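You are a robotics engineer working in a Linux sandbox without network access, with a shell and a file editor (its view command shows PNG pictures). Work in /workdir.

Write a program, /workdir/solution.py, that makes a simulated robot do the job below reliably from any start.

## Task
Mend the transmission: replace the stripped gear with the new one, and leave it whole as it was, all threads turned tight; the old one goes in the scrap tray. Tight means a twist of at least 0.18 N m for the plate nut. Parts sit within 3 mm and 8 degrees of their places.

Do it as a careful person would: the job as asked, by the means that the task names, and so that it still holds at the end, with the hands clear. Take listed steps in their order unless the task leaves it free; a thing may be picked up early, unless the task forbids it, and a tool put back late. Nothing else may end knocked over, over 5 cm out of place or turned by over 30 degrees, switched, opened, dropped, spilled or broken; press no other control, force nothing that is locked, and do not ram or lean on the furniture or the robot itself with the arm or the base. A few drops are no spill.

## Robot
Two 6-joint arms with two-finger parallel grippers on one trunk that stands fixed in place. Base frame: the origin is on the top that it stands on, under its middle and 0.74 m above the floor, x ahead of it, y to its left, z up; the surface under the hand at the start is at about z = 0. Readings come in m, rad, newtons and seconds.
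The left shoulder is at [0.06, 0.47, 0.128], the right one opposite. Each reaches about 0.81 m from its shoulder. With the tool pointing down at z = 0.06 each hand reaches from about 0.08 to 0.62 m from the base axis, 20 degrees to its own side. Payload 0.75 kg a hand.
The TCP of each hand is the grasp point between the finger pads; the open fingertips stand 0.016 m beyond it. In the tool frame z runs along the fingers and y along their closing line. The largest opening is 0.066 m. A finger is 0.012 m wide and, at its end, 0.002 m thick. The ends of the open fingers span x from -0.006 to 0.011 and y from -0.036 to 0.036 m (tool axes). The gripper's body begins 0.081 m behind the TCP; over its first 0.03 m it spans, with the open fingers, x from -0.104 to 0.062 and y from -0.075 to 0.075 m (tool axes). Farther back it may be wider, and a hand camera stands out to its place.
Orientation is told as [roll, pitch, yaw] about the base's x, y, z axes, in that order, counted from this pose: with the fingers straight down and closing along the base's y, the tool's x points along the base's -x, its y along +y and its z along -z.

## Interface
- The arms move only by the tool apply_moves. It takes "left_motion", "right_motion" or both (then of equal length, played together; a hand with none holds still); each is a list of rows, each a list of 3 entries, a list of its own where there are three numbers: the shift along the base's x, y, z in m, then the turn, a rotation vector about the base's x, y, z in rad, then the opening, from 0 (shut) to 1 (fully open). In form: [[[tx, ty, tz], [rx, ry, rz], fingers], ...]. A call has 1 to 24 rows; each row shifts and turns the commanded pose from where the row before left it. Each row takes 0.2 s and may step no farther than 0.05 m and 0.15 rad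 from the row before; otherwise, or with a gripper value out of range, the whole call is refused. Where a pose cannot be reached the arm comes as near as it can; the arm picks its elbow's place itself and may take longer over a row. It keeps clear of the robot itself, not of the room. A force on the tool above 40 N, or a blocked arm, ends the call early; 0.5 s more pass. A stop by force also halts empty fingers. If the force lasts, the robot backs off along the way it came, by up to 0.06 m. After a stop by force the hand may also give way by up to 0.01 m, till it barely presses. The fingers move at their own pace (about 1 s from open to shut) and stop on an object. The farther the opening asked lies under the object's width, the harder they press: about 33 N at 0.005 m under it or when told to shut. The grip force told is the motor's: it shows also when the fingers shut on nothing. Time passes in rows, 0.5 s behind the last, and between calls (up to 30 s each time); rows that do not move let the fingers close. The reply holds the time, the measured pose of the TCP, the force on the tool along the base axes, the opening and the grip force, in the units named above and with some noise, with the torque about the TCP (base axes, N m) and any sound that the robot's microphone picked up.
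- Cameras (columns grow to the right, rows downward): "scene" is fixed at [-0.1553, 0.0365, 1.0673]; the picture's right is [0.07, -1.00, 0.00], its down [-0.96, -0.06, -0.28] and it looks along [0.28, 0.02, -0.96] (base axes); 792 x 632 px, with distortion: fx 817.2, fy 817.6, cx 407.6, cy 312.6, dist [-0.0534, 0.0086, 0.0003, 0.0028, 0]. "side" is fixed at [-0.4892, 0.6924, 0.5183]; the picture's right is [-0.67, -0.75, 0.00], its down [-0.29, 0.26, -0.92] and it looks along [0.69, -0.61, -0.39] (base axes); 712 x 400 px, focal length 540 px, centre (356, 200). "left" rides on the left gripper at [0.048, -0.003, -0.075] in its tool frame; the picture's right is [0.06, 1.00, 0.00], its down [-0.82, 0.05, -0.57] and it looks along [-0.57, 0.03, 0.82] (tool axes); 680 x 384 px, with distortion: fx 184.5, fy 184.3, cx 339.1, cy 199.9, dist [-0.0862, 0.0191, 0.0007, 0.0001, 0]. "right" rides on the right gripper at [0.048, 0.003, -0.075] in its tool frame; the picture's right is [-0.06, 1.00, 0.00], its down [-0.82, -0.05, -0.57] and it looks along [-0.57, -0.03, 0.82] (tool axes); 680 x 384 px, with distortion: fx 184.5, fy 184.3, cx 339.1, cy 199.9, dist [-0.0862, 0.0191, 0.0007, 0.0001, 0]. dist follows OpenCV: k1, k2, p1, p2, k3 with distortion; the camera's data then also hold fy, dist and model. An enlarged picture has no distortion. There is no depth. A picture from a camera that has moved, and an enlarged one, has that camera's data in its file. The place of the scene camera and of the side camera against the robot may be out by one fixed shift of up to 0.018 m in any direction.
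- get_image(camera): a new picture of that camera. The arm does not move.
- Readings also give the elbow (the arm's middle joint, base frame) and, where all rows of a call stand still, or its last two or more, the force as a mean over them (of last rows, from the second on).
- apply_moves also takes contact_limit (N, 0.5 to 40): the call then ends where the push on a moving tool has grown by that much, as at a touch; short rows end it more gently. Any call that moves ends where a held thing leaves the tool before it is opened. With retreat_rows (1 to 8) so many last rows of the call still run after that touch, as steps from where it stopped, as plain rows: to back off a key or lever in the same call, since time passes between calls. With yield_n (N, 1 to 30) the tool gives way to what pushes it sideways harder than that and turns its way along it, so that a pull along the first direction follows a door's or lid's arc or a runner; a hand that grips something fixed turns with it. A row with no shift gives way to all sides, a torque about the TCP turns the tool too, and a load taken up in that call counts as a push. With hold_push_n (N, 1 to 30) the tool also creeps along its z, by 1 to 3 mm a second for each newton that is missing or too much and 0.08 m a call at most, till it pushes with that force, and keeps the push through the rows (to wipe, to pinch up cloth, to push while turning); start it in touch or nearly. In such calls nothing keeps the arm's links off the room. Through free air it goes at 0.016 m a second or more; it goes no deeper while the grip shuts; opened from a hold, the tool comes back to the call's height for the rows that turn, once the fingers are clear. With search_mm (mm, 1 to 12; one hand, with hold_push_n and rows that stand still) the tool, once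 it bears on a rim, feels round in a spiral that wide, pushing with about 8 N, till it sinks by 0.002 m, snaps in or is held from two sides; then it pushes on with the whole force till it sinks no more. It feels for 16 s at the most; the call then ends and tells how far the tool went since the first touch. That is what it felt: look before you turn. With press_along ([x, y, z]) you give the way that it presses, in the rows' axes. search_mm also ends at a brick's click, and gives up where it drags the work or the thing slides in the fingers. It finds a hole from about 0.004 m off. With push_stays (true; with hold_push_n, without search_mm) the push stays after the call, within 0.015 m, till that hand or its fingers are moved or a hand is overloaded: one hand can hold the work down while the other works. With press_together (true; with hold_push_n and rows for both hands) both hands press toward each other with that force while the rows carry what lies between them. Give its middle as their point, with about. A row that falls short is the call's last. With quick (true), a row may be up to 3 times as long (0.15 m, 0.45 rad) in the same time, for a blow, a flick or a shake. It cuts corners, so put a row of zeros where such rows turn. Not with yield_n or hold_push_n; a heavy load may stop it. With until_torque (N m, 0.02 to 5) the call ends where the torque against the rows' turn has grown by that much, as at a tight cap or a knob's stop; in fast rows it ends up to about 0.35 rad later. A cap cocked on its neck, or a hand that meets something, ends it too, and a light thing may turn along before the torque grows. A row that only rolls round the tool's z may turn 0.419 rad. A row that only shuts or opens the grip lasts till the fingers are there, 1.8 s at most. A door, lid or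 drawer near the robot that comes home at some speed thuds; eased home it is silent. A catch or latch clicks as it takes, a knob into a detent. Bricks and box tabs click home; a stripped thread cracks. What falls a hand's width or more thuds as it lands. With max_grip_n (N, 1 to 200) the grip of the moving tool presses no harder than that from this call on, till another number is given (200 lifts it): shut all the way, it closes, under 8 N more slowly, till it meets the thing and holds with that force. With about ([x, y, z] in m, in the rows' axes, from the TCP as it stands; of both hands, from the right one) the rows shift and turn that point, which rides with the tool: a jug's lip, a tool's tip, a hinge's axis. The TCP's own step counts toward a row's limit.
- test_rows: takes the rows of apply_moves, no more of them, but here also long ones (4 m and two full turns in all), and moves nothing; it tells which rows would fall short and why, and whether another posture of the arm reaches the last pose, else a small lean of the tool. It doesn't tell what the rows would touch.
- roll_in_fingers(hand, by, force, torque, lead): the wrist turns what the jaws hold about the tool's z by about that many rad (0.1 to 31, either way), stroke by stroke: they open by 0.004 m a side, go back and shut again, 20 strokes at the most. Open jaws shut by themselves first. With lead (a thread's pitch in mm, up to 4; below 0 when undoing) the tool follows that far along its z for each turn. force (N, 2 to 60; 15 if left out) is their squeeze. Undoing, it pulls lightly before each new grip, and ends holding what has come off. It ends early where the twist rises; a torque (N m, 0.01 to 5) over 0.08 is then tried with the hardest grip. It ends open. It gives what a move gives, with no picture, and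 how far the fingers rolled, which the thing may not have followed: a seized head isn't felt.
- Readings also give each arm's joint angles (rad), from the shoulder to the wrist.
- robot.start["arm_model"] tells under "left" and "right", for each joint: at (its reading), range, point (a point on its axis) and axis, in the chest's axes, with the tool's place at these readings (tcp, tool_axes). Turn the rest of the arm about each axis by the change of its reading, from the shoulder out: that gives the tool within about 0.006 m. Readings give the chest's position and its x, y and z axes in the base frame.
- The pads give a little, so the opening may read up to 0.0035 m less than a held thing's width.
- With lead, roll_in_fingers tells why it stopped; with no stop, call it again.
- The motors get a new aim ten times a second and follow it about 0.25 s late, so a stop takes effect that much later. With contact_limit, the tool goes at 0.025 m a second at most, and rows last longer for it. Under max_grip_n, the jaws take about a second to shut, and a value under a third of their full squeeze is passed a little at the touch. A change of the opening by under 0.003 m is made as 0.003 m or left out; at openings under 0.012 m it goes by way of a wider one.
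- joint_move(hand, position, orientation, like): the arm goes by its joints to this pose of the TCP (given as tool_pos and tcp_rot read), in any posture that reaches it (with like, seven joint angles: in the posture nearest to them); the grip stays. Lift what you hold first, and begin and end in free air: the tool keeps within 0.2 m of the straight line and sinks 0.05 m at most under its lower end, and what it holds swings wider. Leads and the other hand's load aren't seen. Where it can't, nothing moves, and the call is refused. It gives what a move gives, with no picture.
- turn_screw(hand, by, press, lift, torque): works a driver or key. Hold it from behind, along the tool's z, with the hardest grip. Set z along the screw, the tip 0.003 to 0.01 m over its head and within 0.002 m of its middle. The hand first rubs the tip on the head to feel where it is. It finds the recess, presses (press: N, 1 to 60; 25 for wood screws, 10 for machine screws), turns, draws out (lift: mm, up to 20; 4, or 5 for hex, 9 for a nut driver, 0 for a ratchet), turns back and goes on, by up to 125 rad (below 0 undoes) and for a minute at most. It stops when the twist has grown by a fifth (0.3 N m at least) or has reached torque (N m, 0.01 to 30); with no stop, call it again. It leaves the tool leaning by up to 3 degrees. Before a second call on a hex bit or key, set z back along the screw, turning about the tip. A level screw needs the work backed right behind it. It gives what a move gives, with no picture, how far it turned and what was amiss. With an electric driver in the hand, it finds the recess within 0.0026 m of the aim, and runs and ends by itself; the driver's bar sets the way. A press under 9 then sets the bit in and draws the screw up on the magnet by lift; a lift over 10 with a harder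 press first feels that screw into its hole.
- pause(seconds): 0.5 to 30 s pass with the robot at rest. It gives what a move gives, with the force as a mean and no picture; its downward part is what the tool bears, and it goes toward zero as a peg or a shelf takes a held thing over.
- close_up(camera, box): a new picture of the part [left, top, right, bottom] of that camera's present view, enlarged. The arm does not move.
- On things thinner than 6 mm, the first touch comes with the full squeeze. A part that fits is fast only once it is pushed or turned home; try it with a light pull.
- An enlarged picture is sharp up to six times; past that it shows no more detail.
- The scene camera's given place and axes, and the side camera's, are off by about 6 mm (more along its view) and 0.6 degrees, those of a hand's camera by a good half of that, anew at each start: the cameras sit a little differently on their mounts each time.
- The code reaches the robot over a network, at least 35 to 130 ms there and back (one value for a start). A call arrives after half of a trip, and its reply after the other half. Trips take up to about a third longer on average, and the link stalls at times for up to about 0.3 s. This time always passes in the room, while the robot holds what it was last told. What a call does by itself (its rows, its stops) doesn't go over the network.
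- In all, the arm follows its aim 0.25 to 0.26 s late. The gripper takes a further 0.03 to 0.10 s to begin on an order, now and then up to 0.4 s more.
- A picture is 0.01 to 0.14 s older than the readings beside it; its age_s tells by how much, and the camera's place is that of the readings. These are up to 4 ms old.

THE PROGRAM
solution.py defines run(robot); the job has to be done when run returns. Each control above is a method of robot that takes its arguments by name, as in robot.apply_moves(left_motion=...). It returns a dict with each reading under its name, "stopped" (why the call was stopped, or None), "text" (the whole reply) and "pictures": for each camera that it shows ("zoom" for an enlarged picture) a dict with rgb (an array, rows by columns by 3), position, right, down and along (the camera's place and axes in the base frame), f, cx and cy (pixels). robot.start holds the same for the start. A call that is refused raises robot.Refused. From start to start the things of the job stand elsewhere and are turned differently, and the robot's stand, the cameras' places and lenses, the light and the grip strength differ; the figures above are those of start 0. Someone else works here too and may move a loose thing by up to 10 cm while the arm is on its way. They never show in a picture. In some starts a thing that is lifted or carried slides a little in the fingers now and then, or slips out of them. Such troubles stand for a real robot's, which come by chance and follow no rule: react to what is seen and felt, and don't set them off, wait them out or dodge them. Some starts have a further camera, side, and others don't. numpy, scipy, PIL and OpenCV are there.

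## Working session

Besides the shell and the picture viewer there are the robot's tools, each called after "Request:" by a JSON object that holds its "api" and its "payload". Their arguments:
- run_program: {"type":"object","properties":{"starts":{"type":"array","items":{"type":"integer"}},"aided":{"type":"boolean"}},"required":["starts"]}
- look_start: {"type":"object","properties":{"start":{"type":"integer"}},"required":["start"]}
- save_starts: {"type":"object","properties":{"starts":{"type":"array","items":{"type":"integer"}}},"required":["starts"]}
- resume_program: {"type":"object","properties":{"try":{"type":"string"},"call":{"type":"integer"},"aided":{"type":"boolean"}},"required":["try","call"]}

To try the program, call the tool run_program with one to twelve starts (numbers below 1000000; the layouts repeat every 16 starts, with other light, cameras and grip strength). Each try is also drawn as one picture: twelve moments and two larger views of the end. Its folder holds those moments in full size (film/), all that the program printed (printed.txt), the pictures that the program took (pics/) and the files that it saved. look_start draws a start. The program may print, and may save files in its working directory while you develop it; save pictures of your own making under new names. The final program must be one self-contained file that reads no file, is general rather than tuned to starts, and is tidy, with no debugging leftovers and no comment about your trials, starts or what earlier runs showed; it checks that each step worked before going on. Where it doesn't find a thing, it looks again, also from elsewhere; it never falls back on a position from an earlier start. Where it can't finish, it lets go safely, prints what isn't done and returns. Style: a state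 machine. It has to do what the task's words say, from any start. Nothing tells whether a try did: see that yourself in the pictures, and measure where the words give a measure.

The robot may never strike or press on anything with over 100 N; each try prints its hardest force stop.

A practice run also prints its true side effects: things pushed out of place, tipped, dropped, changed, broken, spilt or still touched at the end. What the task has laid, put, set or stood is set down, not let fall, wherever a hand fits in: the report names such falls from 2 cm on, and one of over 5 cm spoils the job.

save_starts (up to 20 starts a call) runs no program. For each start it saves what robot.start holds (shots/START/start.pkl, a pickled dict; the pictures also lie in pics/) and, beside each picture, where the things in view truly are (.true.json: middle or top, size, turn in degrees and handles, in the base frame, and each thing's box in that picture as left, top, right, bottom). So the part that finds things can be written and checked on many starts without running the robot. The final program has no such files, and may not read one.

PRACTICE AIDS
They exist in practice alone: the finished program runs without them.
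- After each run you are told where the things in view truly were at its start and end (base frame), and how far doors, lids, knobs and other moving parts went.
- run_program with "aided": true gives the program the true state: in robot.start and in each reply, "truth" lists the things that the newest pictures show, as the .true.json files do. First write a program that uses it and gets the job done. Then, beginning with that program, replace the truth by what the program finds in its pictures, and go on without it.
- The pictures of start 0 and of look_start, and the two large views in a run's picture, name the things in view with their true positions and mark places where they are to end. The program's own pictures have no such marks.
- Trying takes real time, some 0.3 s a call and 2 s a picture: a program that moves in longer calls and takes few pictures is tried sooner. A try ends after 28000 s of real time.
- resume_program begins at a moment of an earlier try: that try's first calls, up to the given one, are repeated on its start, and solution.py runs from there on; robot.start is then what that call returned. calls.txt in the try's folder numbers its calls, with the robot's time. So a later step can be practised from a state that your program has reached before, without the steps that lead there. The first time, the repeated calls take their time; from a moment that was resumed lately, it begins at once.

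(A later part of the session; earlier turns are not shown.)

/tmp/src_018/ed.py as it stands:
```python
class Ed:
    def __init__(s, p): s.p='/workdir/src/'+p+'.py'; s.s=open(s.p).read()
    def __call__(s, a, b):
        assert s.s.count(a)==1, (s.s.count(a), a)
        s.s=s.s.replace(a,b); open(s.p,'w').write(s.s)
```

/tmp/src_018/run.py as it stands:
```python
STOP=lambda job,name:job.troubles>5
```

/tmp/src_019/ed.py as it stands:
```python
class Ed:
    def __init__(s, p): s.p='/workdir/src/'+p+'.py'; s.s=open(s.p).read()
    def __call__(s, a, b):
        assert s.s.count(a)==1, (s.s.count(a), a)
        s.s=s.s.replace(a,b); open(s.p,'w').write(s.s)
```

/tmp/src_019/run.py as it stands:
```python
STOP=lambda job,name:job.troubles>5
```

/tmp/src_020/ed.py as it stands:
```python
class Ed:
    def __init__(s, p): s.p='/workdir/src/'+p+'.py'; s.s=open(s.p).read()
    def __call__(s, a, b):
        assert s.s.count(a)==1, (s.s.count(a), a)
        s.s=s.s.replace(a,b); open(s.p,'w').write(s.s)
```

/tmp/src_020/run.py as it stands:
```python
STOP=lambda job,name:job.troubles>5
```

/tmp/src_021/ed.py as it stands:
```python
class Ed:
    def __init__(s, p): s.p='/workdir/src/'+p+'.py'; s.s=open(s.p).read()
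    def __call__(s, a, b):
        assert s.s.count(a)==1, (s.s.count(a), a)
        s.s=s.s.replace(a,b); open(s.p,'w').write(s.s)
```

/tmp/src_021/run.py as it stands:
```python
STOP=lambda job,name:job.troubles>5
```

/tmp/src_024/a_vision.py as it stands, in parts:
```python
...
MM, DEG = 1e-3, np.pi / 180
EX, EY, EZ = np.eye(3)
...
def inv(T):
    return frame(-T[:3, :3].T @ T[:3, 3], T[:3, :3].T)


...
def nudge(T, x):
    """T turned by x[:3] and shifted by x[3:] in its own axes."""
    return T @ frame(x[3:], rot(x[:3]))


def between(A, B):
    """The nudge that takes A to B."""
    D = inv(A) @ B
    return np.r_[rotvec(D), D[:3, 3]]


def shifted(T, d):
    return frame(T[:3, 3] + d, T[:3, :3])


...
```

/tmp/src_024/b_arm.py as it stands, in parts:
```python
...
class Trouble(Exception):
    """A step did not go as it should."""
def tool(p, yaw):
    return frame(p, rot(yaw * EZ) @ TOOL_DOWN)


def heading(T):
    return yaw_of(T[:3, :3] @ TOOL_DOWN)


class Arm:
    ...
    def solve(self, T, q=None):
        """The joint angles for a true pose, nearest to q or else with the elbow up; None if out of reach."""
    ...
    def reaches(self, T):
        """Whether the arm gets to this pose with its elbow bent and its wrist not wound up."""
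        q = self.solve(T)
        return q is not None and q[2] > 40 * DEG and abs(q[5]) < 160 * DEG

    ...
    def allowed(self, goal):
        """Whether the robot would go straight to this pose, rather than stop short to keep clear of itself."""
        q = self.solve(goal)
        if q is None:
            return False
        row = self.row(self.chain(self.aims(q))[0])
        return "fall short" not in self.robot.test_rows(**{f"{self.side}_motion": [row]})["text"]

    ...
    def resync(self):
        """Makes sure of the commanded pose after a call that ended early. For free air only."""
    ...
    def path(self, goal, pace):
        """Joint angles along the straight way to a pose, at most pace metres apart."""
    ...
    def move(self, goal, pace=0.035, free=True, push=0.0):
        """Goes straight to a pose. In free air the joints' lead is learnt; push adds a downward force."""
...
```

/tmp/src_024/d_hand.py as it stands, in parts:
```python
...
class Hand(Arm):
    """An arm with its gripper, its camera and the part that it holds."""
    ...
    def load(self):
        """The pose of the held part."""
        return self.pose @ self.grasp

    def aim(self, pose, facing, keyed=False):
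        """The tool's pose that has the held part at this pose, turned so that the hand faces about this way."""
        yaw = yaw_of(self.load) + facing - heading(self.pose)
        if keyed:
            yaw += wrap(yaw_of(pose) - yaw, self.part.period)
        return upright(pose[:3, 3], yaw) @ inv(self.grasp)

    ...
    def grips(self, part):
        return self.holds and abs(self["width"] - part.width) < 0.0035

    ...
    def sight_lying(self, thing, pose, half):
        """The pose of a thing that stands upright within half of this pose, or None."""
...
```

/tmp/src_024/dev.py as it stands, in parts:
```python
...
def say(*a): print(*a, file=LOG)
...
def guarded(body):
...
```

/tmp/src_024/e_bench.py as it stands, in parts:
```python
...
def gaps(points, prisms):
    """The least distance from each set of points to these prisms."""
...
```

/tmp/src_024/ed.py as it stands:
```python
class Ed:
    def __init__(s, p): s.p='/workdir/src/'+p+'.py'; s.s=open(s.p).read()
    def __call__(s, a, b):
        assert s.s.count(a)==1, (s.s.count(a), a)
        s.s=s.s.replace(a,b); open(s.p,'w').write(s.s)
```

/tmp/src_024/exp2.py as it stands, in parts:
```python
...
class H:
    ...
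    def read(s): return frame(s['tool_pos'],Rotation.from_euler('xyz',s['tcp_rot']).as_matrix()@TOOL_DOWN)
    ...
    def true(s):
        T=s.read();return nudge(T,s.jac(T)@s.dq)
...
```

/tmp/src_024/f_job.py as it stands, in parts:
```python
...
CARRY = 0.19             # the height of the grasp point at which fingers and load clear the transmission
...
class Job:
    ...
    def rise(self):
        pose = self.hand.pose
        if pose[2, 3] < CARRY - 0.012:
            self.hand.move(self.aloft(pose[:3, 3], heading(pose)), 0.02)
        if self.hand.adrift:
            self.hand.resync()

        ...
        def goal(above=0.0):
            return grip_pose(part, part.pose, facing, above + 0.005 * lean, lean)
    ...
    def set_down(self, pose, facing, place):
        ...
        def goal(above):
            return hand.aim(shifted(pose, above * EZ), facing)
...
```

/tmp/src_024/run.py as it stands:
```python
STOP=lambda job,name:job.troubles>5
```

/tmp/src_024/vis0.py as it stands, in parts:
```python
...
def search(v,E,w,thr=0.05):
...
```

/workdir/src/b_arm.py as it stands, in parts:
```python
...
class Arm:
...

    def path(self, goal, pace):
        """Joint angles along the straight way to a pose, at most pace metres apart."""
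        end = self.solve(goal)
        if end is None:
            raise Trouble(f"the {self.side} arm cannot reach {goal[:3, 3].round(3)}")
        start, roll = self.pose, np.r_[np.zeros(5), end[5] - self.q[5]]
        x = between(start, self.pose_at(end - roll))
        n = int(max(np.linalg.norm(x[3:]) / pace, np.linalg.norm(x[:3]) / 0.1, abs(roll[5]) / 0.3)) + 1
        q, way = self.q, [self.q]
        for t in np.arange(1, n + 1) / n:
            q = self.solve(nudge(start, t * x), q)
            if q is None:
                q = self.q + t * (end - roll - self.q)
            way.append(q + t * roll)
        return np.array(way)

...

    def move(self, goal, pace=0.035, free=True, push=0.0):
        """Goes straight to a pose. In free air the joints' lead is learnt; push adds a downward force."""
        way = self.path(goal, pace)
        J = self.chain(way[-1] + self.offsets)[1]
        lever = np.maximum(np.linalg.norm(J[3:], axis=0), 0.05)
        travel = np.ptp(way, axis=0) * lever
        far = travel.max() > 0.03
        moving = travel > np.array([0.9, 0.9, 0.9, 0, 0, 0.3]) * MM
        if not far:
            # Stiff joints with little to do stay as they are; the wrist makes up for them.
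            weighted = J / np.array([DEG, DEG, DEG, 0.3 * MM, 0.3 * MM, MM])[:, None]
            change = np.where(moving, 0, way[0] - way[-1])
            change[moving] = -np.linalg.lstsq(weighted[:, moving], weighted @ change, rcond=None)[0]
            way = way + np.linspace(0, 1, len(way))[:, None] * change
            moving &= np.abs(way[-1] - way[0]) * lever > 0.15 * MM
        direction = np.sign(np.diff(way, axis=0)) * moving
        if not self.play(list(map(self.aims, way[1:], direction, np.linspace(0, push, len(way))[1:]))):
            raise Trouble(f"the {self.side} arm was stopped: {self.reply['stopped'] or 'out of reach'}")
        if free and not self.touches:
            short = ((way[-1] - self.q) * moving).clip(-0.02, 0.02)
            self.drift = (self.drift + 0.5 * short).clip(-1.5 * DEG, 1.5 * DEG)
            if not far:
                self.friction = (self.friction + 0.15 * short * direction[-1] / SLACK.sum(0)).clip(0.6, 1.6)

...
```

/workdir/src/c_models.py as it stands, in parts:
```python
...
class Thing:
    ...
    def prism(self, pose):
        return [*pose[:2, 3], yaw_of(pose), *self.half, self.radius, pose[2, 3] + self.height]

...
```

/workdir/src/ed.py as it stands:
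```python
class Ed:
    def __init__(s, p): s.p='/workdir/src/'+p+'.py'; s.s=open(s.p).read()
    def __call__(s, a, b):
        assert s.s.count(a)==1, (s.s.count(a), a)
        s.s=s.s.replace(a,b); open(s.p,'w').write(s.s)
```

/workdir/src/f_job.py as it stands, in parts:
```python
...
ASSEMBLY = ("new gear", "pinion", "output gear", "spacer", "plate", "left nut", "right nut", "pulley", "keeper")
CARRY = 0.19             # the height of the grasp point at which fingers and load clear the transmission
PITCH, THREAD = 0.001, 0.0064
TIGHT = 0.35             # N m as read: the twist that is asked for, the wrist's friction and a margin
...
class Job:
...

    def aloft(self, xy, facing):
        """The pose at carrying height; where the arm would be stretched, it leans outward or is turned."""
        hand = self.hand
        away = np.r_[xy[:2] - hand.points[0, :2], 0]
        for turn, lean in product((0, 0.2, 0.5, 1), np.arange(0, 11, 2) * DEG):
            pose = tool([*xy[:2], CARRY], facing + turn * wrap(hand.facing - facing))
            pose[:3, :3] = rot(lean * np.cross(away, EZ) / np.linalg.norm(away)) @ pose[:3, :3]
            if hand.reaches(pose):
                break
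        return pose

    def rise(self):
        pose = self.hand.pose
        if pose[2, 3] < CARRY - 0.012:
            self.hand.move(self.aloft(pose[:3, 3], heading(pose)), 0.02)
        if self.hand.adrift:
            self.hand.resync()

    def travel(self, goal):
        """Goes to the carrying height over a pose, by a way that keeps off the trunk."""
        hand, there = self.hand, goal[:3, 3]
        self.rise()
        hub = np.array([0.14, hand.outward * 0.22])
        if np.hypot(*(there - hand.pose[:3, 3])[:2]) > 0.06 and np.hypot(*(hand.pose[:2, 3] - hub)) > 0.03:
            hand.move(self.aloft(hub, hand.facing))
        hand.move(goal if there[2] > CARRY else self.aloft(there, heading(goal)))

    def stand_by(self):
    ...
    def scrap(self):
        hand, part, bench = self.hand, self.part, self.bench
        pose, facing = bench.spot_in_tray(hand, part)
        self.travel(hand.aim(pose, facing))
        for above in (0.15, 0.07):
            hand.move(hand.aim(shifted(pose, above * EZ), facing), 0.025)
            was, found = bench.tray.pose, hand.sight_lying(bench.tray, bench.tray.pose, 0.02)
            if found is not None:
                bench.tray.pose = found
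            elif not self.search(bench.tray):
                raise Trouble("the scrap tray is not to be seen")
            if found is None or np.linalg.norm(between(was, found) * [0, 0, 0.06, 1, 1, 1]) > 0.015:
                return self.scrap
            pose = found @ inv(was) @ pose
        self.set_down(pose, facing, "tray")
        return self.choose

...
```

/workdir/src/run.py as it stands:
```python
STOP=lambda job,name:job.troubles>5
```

```bash
cd /workdir && python3 - <<'EOF'
exec(open('/workdir/src/ed.py').read()); rep=Ed('b_arm')
rep('''    def path(self, goal, pace):
        """Joint angles along the straight way to a pose, at most pace metres apart."""''','''    def path(self, goal, pace, level):
        """Joint angles along the way to a pose, pace metres apart: straight, but rising and falling with level(xy)."""''')
rep('''            q = self.solve(nudge(start, t * x), q)
''','''            pose = nudge(start, t * x)
            pose[2, 3] += level(pose[:2, 3]) - (1 - t) * level(start[:2, 3]) - t * level(goal[:2, 3])
            q = self.solve(pose, q)
''')
rep('''    def move(self, goal, pace=0.035, free=True, push=0.0):
        """Goes straight to a pose. In free air the joints' lead is learnt; push adds a downward force."""
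        way = self.path(goal, pace)''','''    def move(self, goal, pace=0.035, free=True, push=0.0, level=lambda xy: 0):
        """Goes to a pose. In free air the joints' lead is learnt; push adds a downward force."""
        way = self.path(goal, pace, level)''')
rep=Ed('f_job')
rep('''CARRY = 0.19             # the height of the grasp point at which fingers and load clear the transmission
''','''HIGH, LOW = 0.19, 0.085  # heights of the grasp point at which a load clears the transmission, and the loose things
''')
rep('''    def aloft(self, xy, facing):
        """The pose at carrying height; where the arm would be stretched, it leans outward or is turned."""''','''    def level(self, xy):
        """How high the hand travels at a place. A load is carried low, except near the transmission and the robot."""
        hand, bench, part = self.hand, self.bench, self.hand.part
        if not (part and hand.grips(part) and hand.sits_well):
            return HIGH
        gap = gaps(np.array([[*xy[:2], 0]]), bench.blocked + [bench.rig.prism(bench.rig.pose)])
        return np.clip(HIGH - 2 * (gap - part.radius - part.half[1] - 0.01), LOW, HIGH)

    def aloft(self, xy, facing):
        """The pose at travelling height; where the arm would be stretched, it leans outward or is turned."""''')
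rep('pose = tool([*xy[:2], CARRY], facing','pose = tool([*xy[:2], self.level(xy)], facing')
rep('if pose[2, 3] < CARRY - 0.012:','if pose[2, 3] < self.level(pose[:2, 3]) - 0.012:')
rep('''        """Goes to the carrying height over a pose, by a way that keeps off the trunk."""
        hand, there = self.hand, goal[:3, 3]
        self.rise()
        hub = np.array([0.14, hand.outward * 0.22])
        if np.hypot(*(there - hand.pose[:3, 3])[:2]) > 0.06 and np.hypot(*(hand.pose[:2, 3] - hub)) > 0.03:
            hand.move(self.aloft(hub, hand.facing))
        hand.move(goal if there[2] > CARRY else self.aloft(there, heading(goal)))
''','''        """Goes to the travelling height over a pose, by a way that keeps off the trunk."""
        hand = self.hand
        hub, here = tool([0.14, hand.outward * 0.25, 0], hand.facing), hand.pose[:2, 3]
        direct = np.hypot(*(goal[:2, 3] - here)) < 0.06 or np.hypot(*(hub[:2, 3] - here)) < 0.06
        for stop in [goal] if direct else [hub, goal]:
            self.rise()
            stop = stop if stop[2, 3] > HIGH else self.aloft(stop[:2, 3], heading(stop))
            hand.move(stop, 0.02 if hand.part else 0.035, level=self.level)
''')
rep('''        for above in (0.15, 0.07):
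            hand.move(hand.aim(shifted(pose, above * EZ), facing), 0.025)
            was, found = bench.tray.pose, hand.sight_lying(bench.tray, bench.tray.pose, 0.02)
            if found is not None:
                bench.tray.pose = found
            elif not self.search(bench.tray):
                raise Trouble("the scrap tray is not to be seen")
            if found is None or np.linalg.norm(between(was, found) * [0, 0, 0.06, 1, 1, 1]) > 0.015:
                return self.scrap
            pose = found @ inv(was) @ pose
        self.set_down(pose, facing, "tray")
''','''        hand.move(hand.aim(shifted(pose, 0.07 * EZ), facing), 0.025)
        was, found = bench.tray.pose, hand.sight_lying(bench.tray, bench.tray.pose, 0.02)
        if found is not None:
            bench.tray.pose = found
        elif not self.search(bench.tray):
            raise Trouble("the scrap tray is not to be seen")
        if found is None or np.linalg.norm(between(was, found) * [0, 0, 0.06, 1, 1, 1]) > 0.015:
            return self.scrap
        self.set_down(found @ inv(was) @ pose, facing, "tray")
''')
EOF
grep -n CARRY src/[a-f]_*.py; grep -h "sight_lying scrap tray" runs/02[014]*/log.txt | awk '{print $5,$7,$9,$11}' | sort -k2,2n | head -20; for f in runs/024_start11[2456]/log.txt; do grep -A8 "===== .* scrap" $f | cut -c1-170; done
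cat > src/exp8.py <<'EOF'
def probe(robot):
    hand = Hand(robot, 'left'); hand.resync()
    hand.move(tool([0.14, 0.25, 0.19], hand.facing))
    say(hand.points[0])
    for z in (0.085, 0.13):
        for ang in (-40, 0, 40):
            for turn in (0, 90, -90, 120, -120):
                ok = []
                for r in (0.19, 0.17, 0.15, 0.13):
                    a = ang * DEG; p = hand.points[0] * [1, 1, 0] + [r * np.sin(a), -r * np.cos(a), z]
                    g = tool(p, hand.facing + turn * DEG)
                    ok.append(('R' if hand.reaches(g) else '-') + ('A' if hand.allowed(g) else '-'))
                print(z, ang, turn, *ok)
run = guarded(probe)
EOF
./mk.sh src/exp8.py
```

```text
False 0.00 0 0.0
False 0.00 0 0.0
False 0.01 1 0.0
False 0.01 1 0.0
False 0.04 2 0.0
False 0.07 6 0.0
False 0.15 10 0.0
False 0.25 16 0.0
True 0.61 46 1.2
True 0.69 52 1.5
True 0.70 39 1.5
True 0.72 59 0.8
True 0.73 53 0.2
True 0.77 41 1.7
True 0.78 52 0.3
True 0.84 61 0.1
True 0.84 63 0.0
True 0.85 57 1.2
True 0.85 61 1.6
True 0.86 60 0.2
===== 389 scrap old gear
390 r rise<travel<scrap t519 [144.   76.  185.7] [  4.7   5.9 -59.3] load [144.3  78.1 169.2] [-1.5 -7.9 90.3] lag [-4.  -1.9 23.1] F [2.5, 15.6, 2.3] Mz 0.03 w 0.0518 32
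391 r travel<scrap t522 [ 141.1 -222.3  190.3] [-0.5  0.  90. ] load [ 141.3 -222.3  173.7] [  -0.    -0.1 -120.2] lag [-1.9 -0.   2.6] F [1.8, 4.5, 0.1] Mz 0.04 w 0.0518
392 r travel<scrap t523 [ 226.1 -222.3  186. ] [  0.1   0.2 139.6] load [ 226.1 -222.3  169.4] [ -0.5  -0.6 -70.5] lag [1.2 3.9 5.2] F [-2.8, -3.5, -3.8] Mz -0.02 w 0.051
393 r scrap t524 [ 227.  -221.   169.3] [ -0.3   0.1 140. ] load [ 227.1 -220.9  152.7] [ -0.1  -0.3 -70.2] lag [-0.3  1.3  1.9] F [0.1, 0.1, 1.1] Mz -0.01 w 0.0518 32.9 
394     sight_lying scrap tray True share 0.98 n 55 strain 0.4 fits 1 1.6s moved [ 0.2 -0.   0.2] [0.03 0.03 0.  ] at [ 231.8 -219.     0. ] 0.1 off [4.3 2.2 0. ]
395 r scrap t526 [ 233.3 -218.6   93.9] [ -0.8   0.1 140.2] load [ 233.5 -218.4   77.3] [  0.2  -0.  -69.9] lag [-2.   0.7 -2.3] F [0.1, 0.5, 1.0] Mz -0.01 w 0.0518 32.7 
396     sight_lying scrap tray True share 1.00 n 50 strain 0.2 fits 1 1.4s moved [ 0.1 -0.   0.1] [ 0.    0.01 -0.  ] at [ 232.  -219.2    0. ] 0.1 off [ 0.3 -0.2  0. ]
398 r set_down<scrap t527 [ 232.3 -220.1   55.9] [ -0.8   0.  140.1] load [ 232.4 -219.9   39.3] [  0.3   0.  -70.1] lag [-2.3  1.8 -1. ] F [0.3, -0.1, 0.9] Mz -0.01 w 0.
===== 371 scrap old gear
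372 r rise<travel<scrap t494 [142.6  69.5 186. ] [  4.5   5.7 -59.8] load [142.7  72.3 167.1] [-0.9 -8.  89.8] lag [-0.2 -1.7 23.6] F [0.4, 15.6, 3.1] Mz 0.0 w 0.0519 32.
373 r travel<scrap t497 [ 139.8 -217.7  190.1] [ 0.  -0.1 89.8] load [ 139.8 -218.2  170.9] [   0.1   -0.7 -120.4] lag [ 0.4 -4.7  5.1] F [1.7, 4.2, -1.1] Mz 0.01 w 0.051
374 r travel<scrap t498 [ 224.6 -223.4  190.4] [  0.4   0.2 139.9] load [ 225.  -223.9  171.2] [ -0.   -1.2 -70.3] lag [2.3 1.6 4.6] F [-2.7, -3.9, -4.0] Mz -0.02 w 0.051
375 r scrap t499 [ 225.4 -223.4  171.6] [  0.   -0.5 140.1] load [ 225.7 -223.6  152.4] [ -0.1  -0.4 -70. ] lag [-0.1 -0.1  1.7] F [1.1, 1.0, 0.9] Mz 0.01 w 0.0519 32.6 
376     sight_lying scrap tray True share 1.00 n 57 strain 1.0 fits 1 1.1s moved [ 0.2 -0.1  0.2] [ 0.02  0.03 -0.  ] at [ 229.2 -224.1    0. ] -0.4 off [ 4.1 -1.2  0. ]
377 r scrap t501 [ 228.1 -224.9   93.6] [ -0.4  -0.8 140.2] load [ 228.4 -224.9   74.4] [  0.2   0.1 -70. ] lag [0.9 0.7 0.6] F [0.6, 1.8, 0.7] Mz -0.01 w 0.0519 33.1 
378     sight_lying scrap tray True share 1.00 n 51 strain 0.6 fits 1 1.2s moved [ 0.1 -0.   0.1] [ 0.    0.01 -0.  ] at [ 228.7 -223.6    0. ] -0.4 off [-0.5  0.5  0. ]
380 r set_down<scrap t502 [ 228.7 -223.    58. ] [ -0.   -0.9 139.9] load [ 228.9 -223.1   38.8] [ -0.3  -0.  -70.2] lag [-0.8  0.2  1. ] F [0.2, 0.3, 0.4] Mz 0.04 w 0.05
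===== 374 scrap old gear
375 r rise<travel<scrap t520 [140.   76.5 187.5] [  3.5   4.4 -59.6] load [139.5  79.3 170.4] [-0.4 -5.9 89.5] lag [-4.4 -0.3 23.1] F [1.8, 9.6, -0.5] Mz 0.02 w 0.0518 33
376 r travel<scrap t522 [ 141.4 -220.   193.6] [ 0.2  0.4 89.5] load [ 141.3 -221.5  176.3] [   0.3   -0.8 -121.3] lag [-2.   0.6  3.6] F [1.1, 4.7, -0.8] Mz -0.03 w 0.05
377 r travel<scrap t524 [ 226.5 -209.   190.5] [   0.3    0.2 -180. ] load [ 227.9 -209.1  173.1] [  0.2  -0.7 -30.8] lag [0.8 4.2 4.8] F [-3.1, -3.9, -2.5] Mz 0.02 w 0.0
378 r scrap t525 [ 225.  -210.4  172.3] [ -0.3  -0.3 180. ] load [ 226.3 -210.3  154.9] [  0.4   0.1 -30.9] lag [-1.9  1.7  2.8] F [0.9, 1.4, 1.0] Mz 0.01 w 0.0518 32.8 
379     sight_lying scrap tray True share 1.00 n 60 strain 1.4 fits 1 1.3s moved [0.1 0.  0.4] [ 0.03  0.04 -0.  ] at [ 229.4 -215.1    0. ] 1.4 off [ 3.5 -3.4  0. ]
380 r scrap t527 [ 228.6 -216.3   90.4] [   0.4   -0.4 -179.8] load [ 229.8 -216.4   73.1] [ -0.3  -0.2 -30.6] lag [-1.   2.4 -0.1] F [0.2, 0.5, 0.2] Mz 0.01 w 0.0518 33.
381     sight_lying scrap tray True share 1.00 n 54 strain 0.9 fits 1 1.4s moved [0.2 0.1 0.3] [ 0.02  0.05 -0.01] at [ 228.7 -214.9    0. ] 1.6 off [-0.7  0.2  0. ]
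383 r set_down<scrap t528 [ 225.8 -214.3   55.3] [   0.1   -0.8 -179.9] load [ 227.  -214.3   37.9] [ -0.2   0.4 -30.7] lag [-2.2  2.6  0.6] F [-0.5, 0.6, 0.5] Mz 0.02 w 
===== 390 scrap old gear
391 r rise<travel<scrap t528 [141.9  77.3 187.8] [  4.9   5.5 -57.6] load [142.8  78.7 169.6] [-1.6 -7.2 91.2] lag [-0.  -2.7 21.3] F [2.2, 15.1, 1.4] Mz -0.03 w 0.052 32
392 r travel<scrap t531 [ 141.2 -220.5  192.1] [-0.2 -0.6 90.1] load [ 141.4 -219.3  173.8] [  -0.4    0.6 -120.9] lag [ 0.5 -0.1  1.4] F [1.8, 4.0, -0.8] Mz 0.0 w 0.052 
393 r travel<scrap t532 [ 227.6 -219.8  187.9] [  0.3  -0.1 149.9] load [ 226.7 -219.4  169.5] [ -0.6  -0.1 -61. ] lag [4.4 4.3 2.4] F [-1.2, -3.7, -3.5] Mz -0.04 w 0.052
394 r scrap t533 [ 229.5 -217.1  172.3] [ -0.4  -0.1 150.1] load [ 228.7 -216.5  154. ] [  0.    0.3 -60.8] lag [ 1.8  2.5 -1.3] F [-0.1, -1.0, 1.7] Mz -0.02 w 0.052 32.6
395     sight_lying scrap tray True share 1.00 n 57 strain 1.2 fits 1 1.2s moved [ 0.1 -0.1  0.3] [ 0.02  0.03 -0.  ] at [ 231.4 -219.6    0. ] 1.6 off [ 3.  -2.6  0. ]
396 r scrap t535 [ 233.1 -221.5   92.7] [ -0.3   0.  150.3] load [ 232.4 -220.9   74.3] [  0.1   0.2 -60.7] lag [ 1.3  2.7 -1.9] F [-0.1, 1.3, 1.8] Mz -0.03 w 0.052 32.6 
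397     sight_lying scrap tray True share 1.00 n 49 strain 0.6 fits 1 1.3s moved [0.1 0.  0.2] [ 0.03  0.01 -0.  ] at [ 230.6 -219.     0. ] 1.7 off [-0.8  0.6  0. ]
399 r set_down<scrap t536 [ 231.3 -219.4   56.8] [ -0.3   0.1 150.2] load [ 230.5 -218.8   38.5] [  0.1   0.1 -60.8] lag [-0.2  2.6 -1.4] F [0.1, 0.3, 1.7] Mz -0.02 w 0.0
1815 solution.py
```

Request:
{"api": "run_program", "payload": {"starts": [0]}}

```text
start 0: the program ran to its end; ended at 14 s after 122 calls; force stops 0; side effects: none; picture: runs/025_start0/film.png
truly, at the start (base frame, m): new gear middle [-0.012, 0.256, 0.006], turned -105.0 degrees; brass pinion middle [0.14, 0.074, 0.094], turned -90.0 degrees; output gear middle [0.14, 0.036, 0.09], turned -90.0 degrees; bearing plate middle [0.14, 0.06, 0.112], turned -90.0 degrees; output pulley middle [0.14, 0.036, 0.126], turned -90.0 degrees; plate nut middle [0.14, 0.146, 0.127], turned -90.0 degrees; plate nut middle [0.14, -0.026, 0.127], turned -90.0 degrees; shaft keeper middle [0.14, 0.036, 0.144], turned -90.0 degrees; stripped gear middle [0.14, 0.074, 0.076], turned -90.0 degrees; scrap tray top [0.225, -0.22, 0.004], turned -90.0 degrees; leaflet middle [0.307, 0.302, 0.133], turned -91.0 degrees; scrap tray middle [0.225, -0.22, 0.013], turned -90.0 degrees; pine blank middle [0.4, -0.24, 0.01], turned 91.0 degrees; wood screw middle [0.57, -0.09, 0.076], turned to 0.0 degrees (shut 0.0, open 3240.0); cordless driver middle [0.533, 0.188, 0.028], turned 90.0 degrees; pine blank middle [0.4, -0.35, 0.01], turned 83.0 degrees
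truly, at the end (base frame, m): new gear middle [-0.012, 0.256, 0.006], turned -105.0 degrees; brass pinion middle [0.14, 0.074, 0.094], turned -90.0 degrees; output gear middle [0.14, 0.036, 0.09], turned -90.0 degrees; bearing plate middle [0.14, 0.06, 0.112], turned -90.0 degrees; output pulley middle [0.14, 0.036, 0.126], turned -90.0 degrees; plate nut middle [0.14, 0.146, 0.127], turned -90.0 degrees; plate nut middle [0.14, -0.026, 0.127], turned -90.0 degrees; shaft keeper middle [0.14, 0.036, 0.144], turned -90.0 degrees; stripped gear middle [0.14, 0.074, 0.076], turned -90.0 degrees; scrap tray top [0.225, -0.22, 0.004], turned -90.0 degrees; leaflet middle [0.307, 0.302, 0.133], turned -91.0 degrees; scrap tray middle [0.225, -0.22, 0.013], turned -90.0 degrees; pine blank middle [0.4, -0.24, 0.01], turned 91.0 degrees; wood screw middle [0.57, -0.09, 0.076], turned to 0.0 degrees (shut 0.0, open 3240.0); cordless driver middle [0.533, 0.188, 0.028], turned 90.0 degrees; pine blank middle [0.4, -0.35, 0.01], turned 83.0 degrees
truly, parts that move: wood screw turns from 0 (shut) to 3240 (open) degrees: 0 at the start, 0 to 0 on the way, 0 at the end
0.085 -40 0 RA RA RA R-
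0.085 -40 90 RA RA R- R-
0.085 -40 -90 RA RA RA R-
0.085 -40 120 RA RA RA R-
0.085 -40 -120 RA RA R- R-
0.085 0 0 RA RA RA RA
0.085 0 90 RA RA RA R-
0.085 0 -90 RA RA RA R-
0.085 0 120 RA RA RA R-
0.085 0 -120 RA RA RA R-
0.085 40 0 RA RA RA R-
0.085 40 90 RA RA RA R-
0.085 40 -90 RA RA RA R-
0.085 40 120 RA RA R- R-
0.085 40 -120 -A -A -A -A
0.13 -40 0 RA RA RA RA
0.13 -40 90 RA RA RA RA
0.13 -40 -90 RA RA RA RA
0.13 -40 120 RA RA RA RA
0.13 -40 -120 RA RA RA RA
0.13 0 0 RA RA RA RA
0.13 0 90 RA RA RA RA
0.13 0 -90 RA RA RA RA
0.13 0 120 RA RA RA RA
0.13 0 -120 RA RA RA RA
0.13 40 0 RA RA RA RA
0.13 40 90 RA RA RA RA
0.13 40 -90 RA RA RA RA
0.13 40 120 RA RA RA RA
0.13 40 -120 -A -A -A -A
calls 123 real 19 s
```

View /workdir/start0/pics/000_side.png

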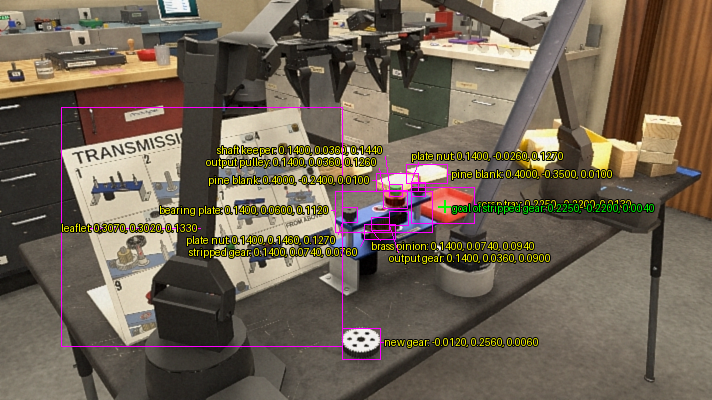

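```bash
cd /workdir && python3 - <<'EOF'
import json,glob
for f in sorted(glob.glob('shots/*/pics/*scene.true.json'),key=lambda f:int(f.split('/')[1])):
    T=json.load(open(f)); T=T if isinstance(T,list) else T.get('things',T)
    print(f.split('/')[1],[(t['name'][:8],t.get('middle'),t.get('size') if 'leaf' in t['name'] else '') for t in T if 'middle' in t and (t['name'] in('leaflet','new gear','scrap tray'))])
EOF
```

```text
0 []
1 []
2 []
3 []
4 []
5 []
6 []
7 []
8 []
9 []
10 []
11 []
12 []
13 []
14 []
15 []
```

```bash
cd /workdir && head -c 900 shots/0/pics/*scene.true.json; echo; python3 - <<'EOF'
import json,glob
for f in sorted(glob.glob('shots/*/pics/*scene.true.json'),key=lambda f:int(f.split('/')[1])):
    T=json.load(open(f))
    if isinstance(T,dict): T=[v for v in T.values() if isinstance(v,list)][0]
    print(f.split('/')[1],[{k:v for k,v in t.items() if k not in('box','name','thing')} for t in T if 'leaflet' in str(t)])
EOF
```

```text
{"time_s": 0.0, "things": [{"name": "new gear", "centre": [-0.012, 0.256, 0.006], "size": [0.053, 0.052, 0.013], "yaw": -105.0, "tilt": 0, "foot_top_z": [0.0, 0.013], "box": [225, 406, 270, 450]}, {"name": "brass pinion", "centre": [0.14, 0.074, 0.094], "size": [0.03, 0.029, 0.024], "yaw": -90.0, "tilt": 0, "foot_top_z": [0.083, 0.106]}, {"name": "output gear", "centre": [0.14, 0.036, 0.09], "size": [0.045, 0.044, 0.013], "yaw": -90.0, "tilt": 0, "foot_top_z": [0.084, 0.096], "box": [410, 319, 439, 328]}, {"name": "bearing plate", "centre": [0.14, 0.06, 0.112], "size": [0.2, 0.044, 0.009], "yaw": -90.0, "tilt": 0, "foot_top_z": [0.108, 0.117], "box": [323, 278, 490, 324]}, {"name": "output pulley", "centre": [0.14, 0.036, 0.126], "size": [0.042, 0.042, 0.018], "yaw": -90.0, "tilt": 0, "foot_top_z": [0.117, 0.135], "box":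 [408, 279, 445, 319]}, {"name": "plate nut", "centre": [0.14, 0.146
0 [{'centre': [0.307, 0.302, 0.133], 'size': [0.42, 0.193, 0.265], 'yaw': -91.0, 'tilt': 0, 'foot_top_z': [0.0, 0.265]}]
1 [{'centre': [0.292, 0.328, 0.133], 'size': [0.42, 0.193, 0.265], 'yaw': -90.0, 'tilt': 0, 'foot_top_z': [0.0, 0.265]}]
2 [{'centre': [0.284, 0.321, 0.133], 'size': [0.42, 0.193, 0.265], 'yaw': -91.0, 'tilt': 0, 'foot_top_z': [0.0, 0.265]}]
3 [{'centre': [0.29, 0.317, 0.133], 'size': [0.42, 0.193, 0.265], 'yaw': -87.0, 'tilt': 0, 'foot_top_z': [0.0, 0.265]}]
4 [{'centre': [0.298, 0.283, 0.133], 'size': [0.42, 0.193, 0.265], 'yaw': -88.0, 'tilt': 0, 'foot_top_z': [0.0, 0.265]}]
5 [{'centre': [0.299, 0.317, 0.133], 'size': [0.42, 0.193, 0.265], 'yaw': -89.0, 'tilt': 0, 'foot_top_z': [0.0, 0.265]}]
6 [{'centre': [0.304, 0.298, 0.133], 'size': [0.42, 0.193, 0.265], 'yaw': -90.0, 'tilt': 0, 'foot_top_z': [0.0, 0.265]}]
7 [{'centre': [0.306, 0.349, 0.133], 'size': [0.42, 0.193, 0.265], 'yaw': -90.0, 'tilt': 0, 'foot_top_z': [0.0, 0.265]}]
8 [{'centre': [0.291, 0.326, 0.133], 'size': [0.42, 0.193, 0.265], 'yaw': -89.0, 'tilt': 0, 'foot_top_z': [0.0, 0.265]}]
9 [{'centre': [0.293, 0.345, 0.133], 'size': [0.42, 0.193, 0.265], 'yaw': -89.0, 'tilt': 0, 'foot_top_z': [0.0, 0.265]}]
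10 [{'centre': [0.29, 0.339, 0.133], 'size': [0.42, 0.193, 0.265], 'yaw': -86.0, 'tilt': 0, 'foot_top_z': [0.0, 0.265]}]
11 [{'centre': [0.309, 0.335, 0.133], 'size': [0.42, 0.193, 0.265], 'yaw': -90.0, 'tilt': 0, 'foot_top_z': [0.0, 0.265]}]
12 [{'centre': [0.295, 0.298, 0.133], 'size': [0.42, 0.193, 0.265], 'yaw': -91.0, 'tilt': 0, 'foot_top_z': [0.0, 0.265]}]
13 [{'centre': [0.294, 0.337, 0.133], 'size': [0.42, 0.193, 0.265], 'yaw': -87.0, 'tilt': 0, 'foot_top_z': [0.0, 0.265]}]
14 [{'centre': [0.295, 0.309, 0.133], 'size': [0.42, 0.193, 0.265], 'yaw': -93.0, 'tilt': 0, 'foot_top_z': [0.0, 0.265]}]
15 [{'centre': [0.301, 0.257, 0.133], 'size': [0.42, 0.193, 0.265], 'yaw': -90.0, 'tilt': 0, 'foot_top_z': [0.0, 0.265]}]
```

```bash
cd /workdir && ./mk.sh src/run.py && cp -r src /tmp/src_026
```

```text
1802 solution.py
```

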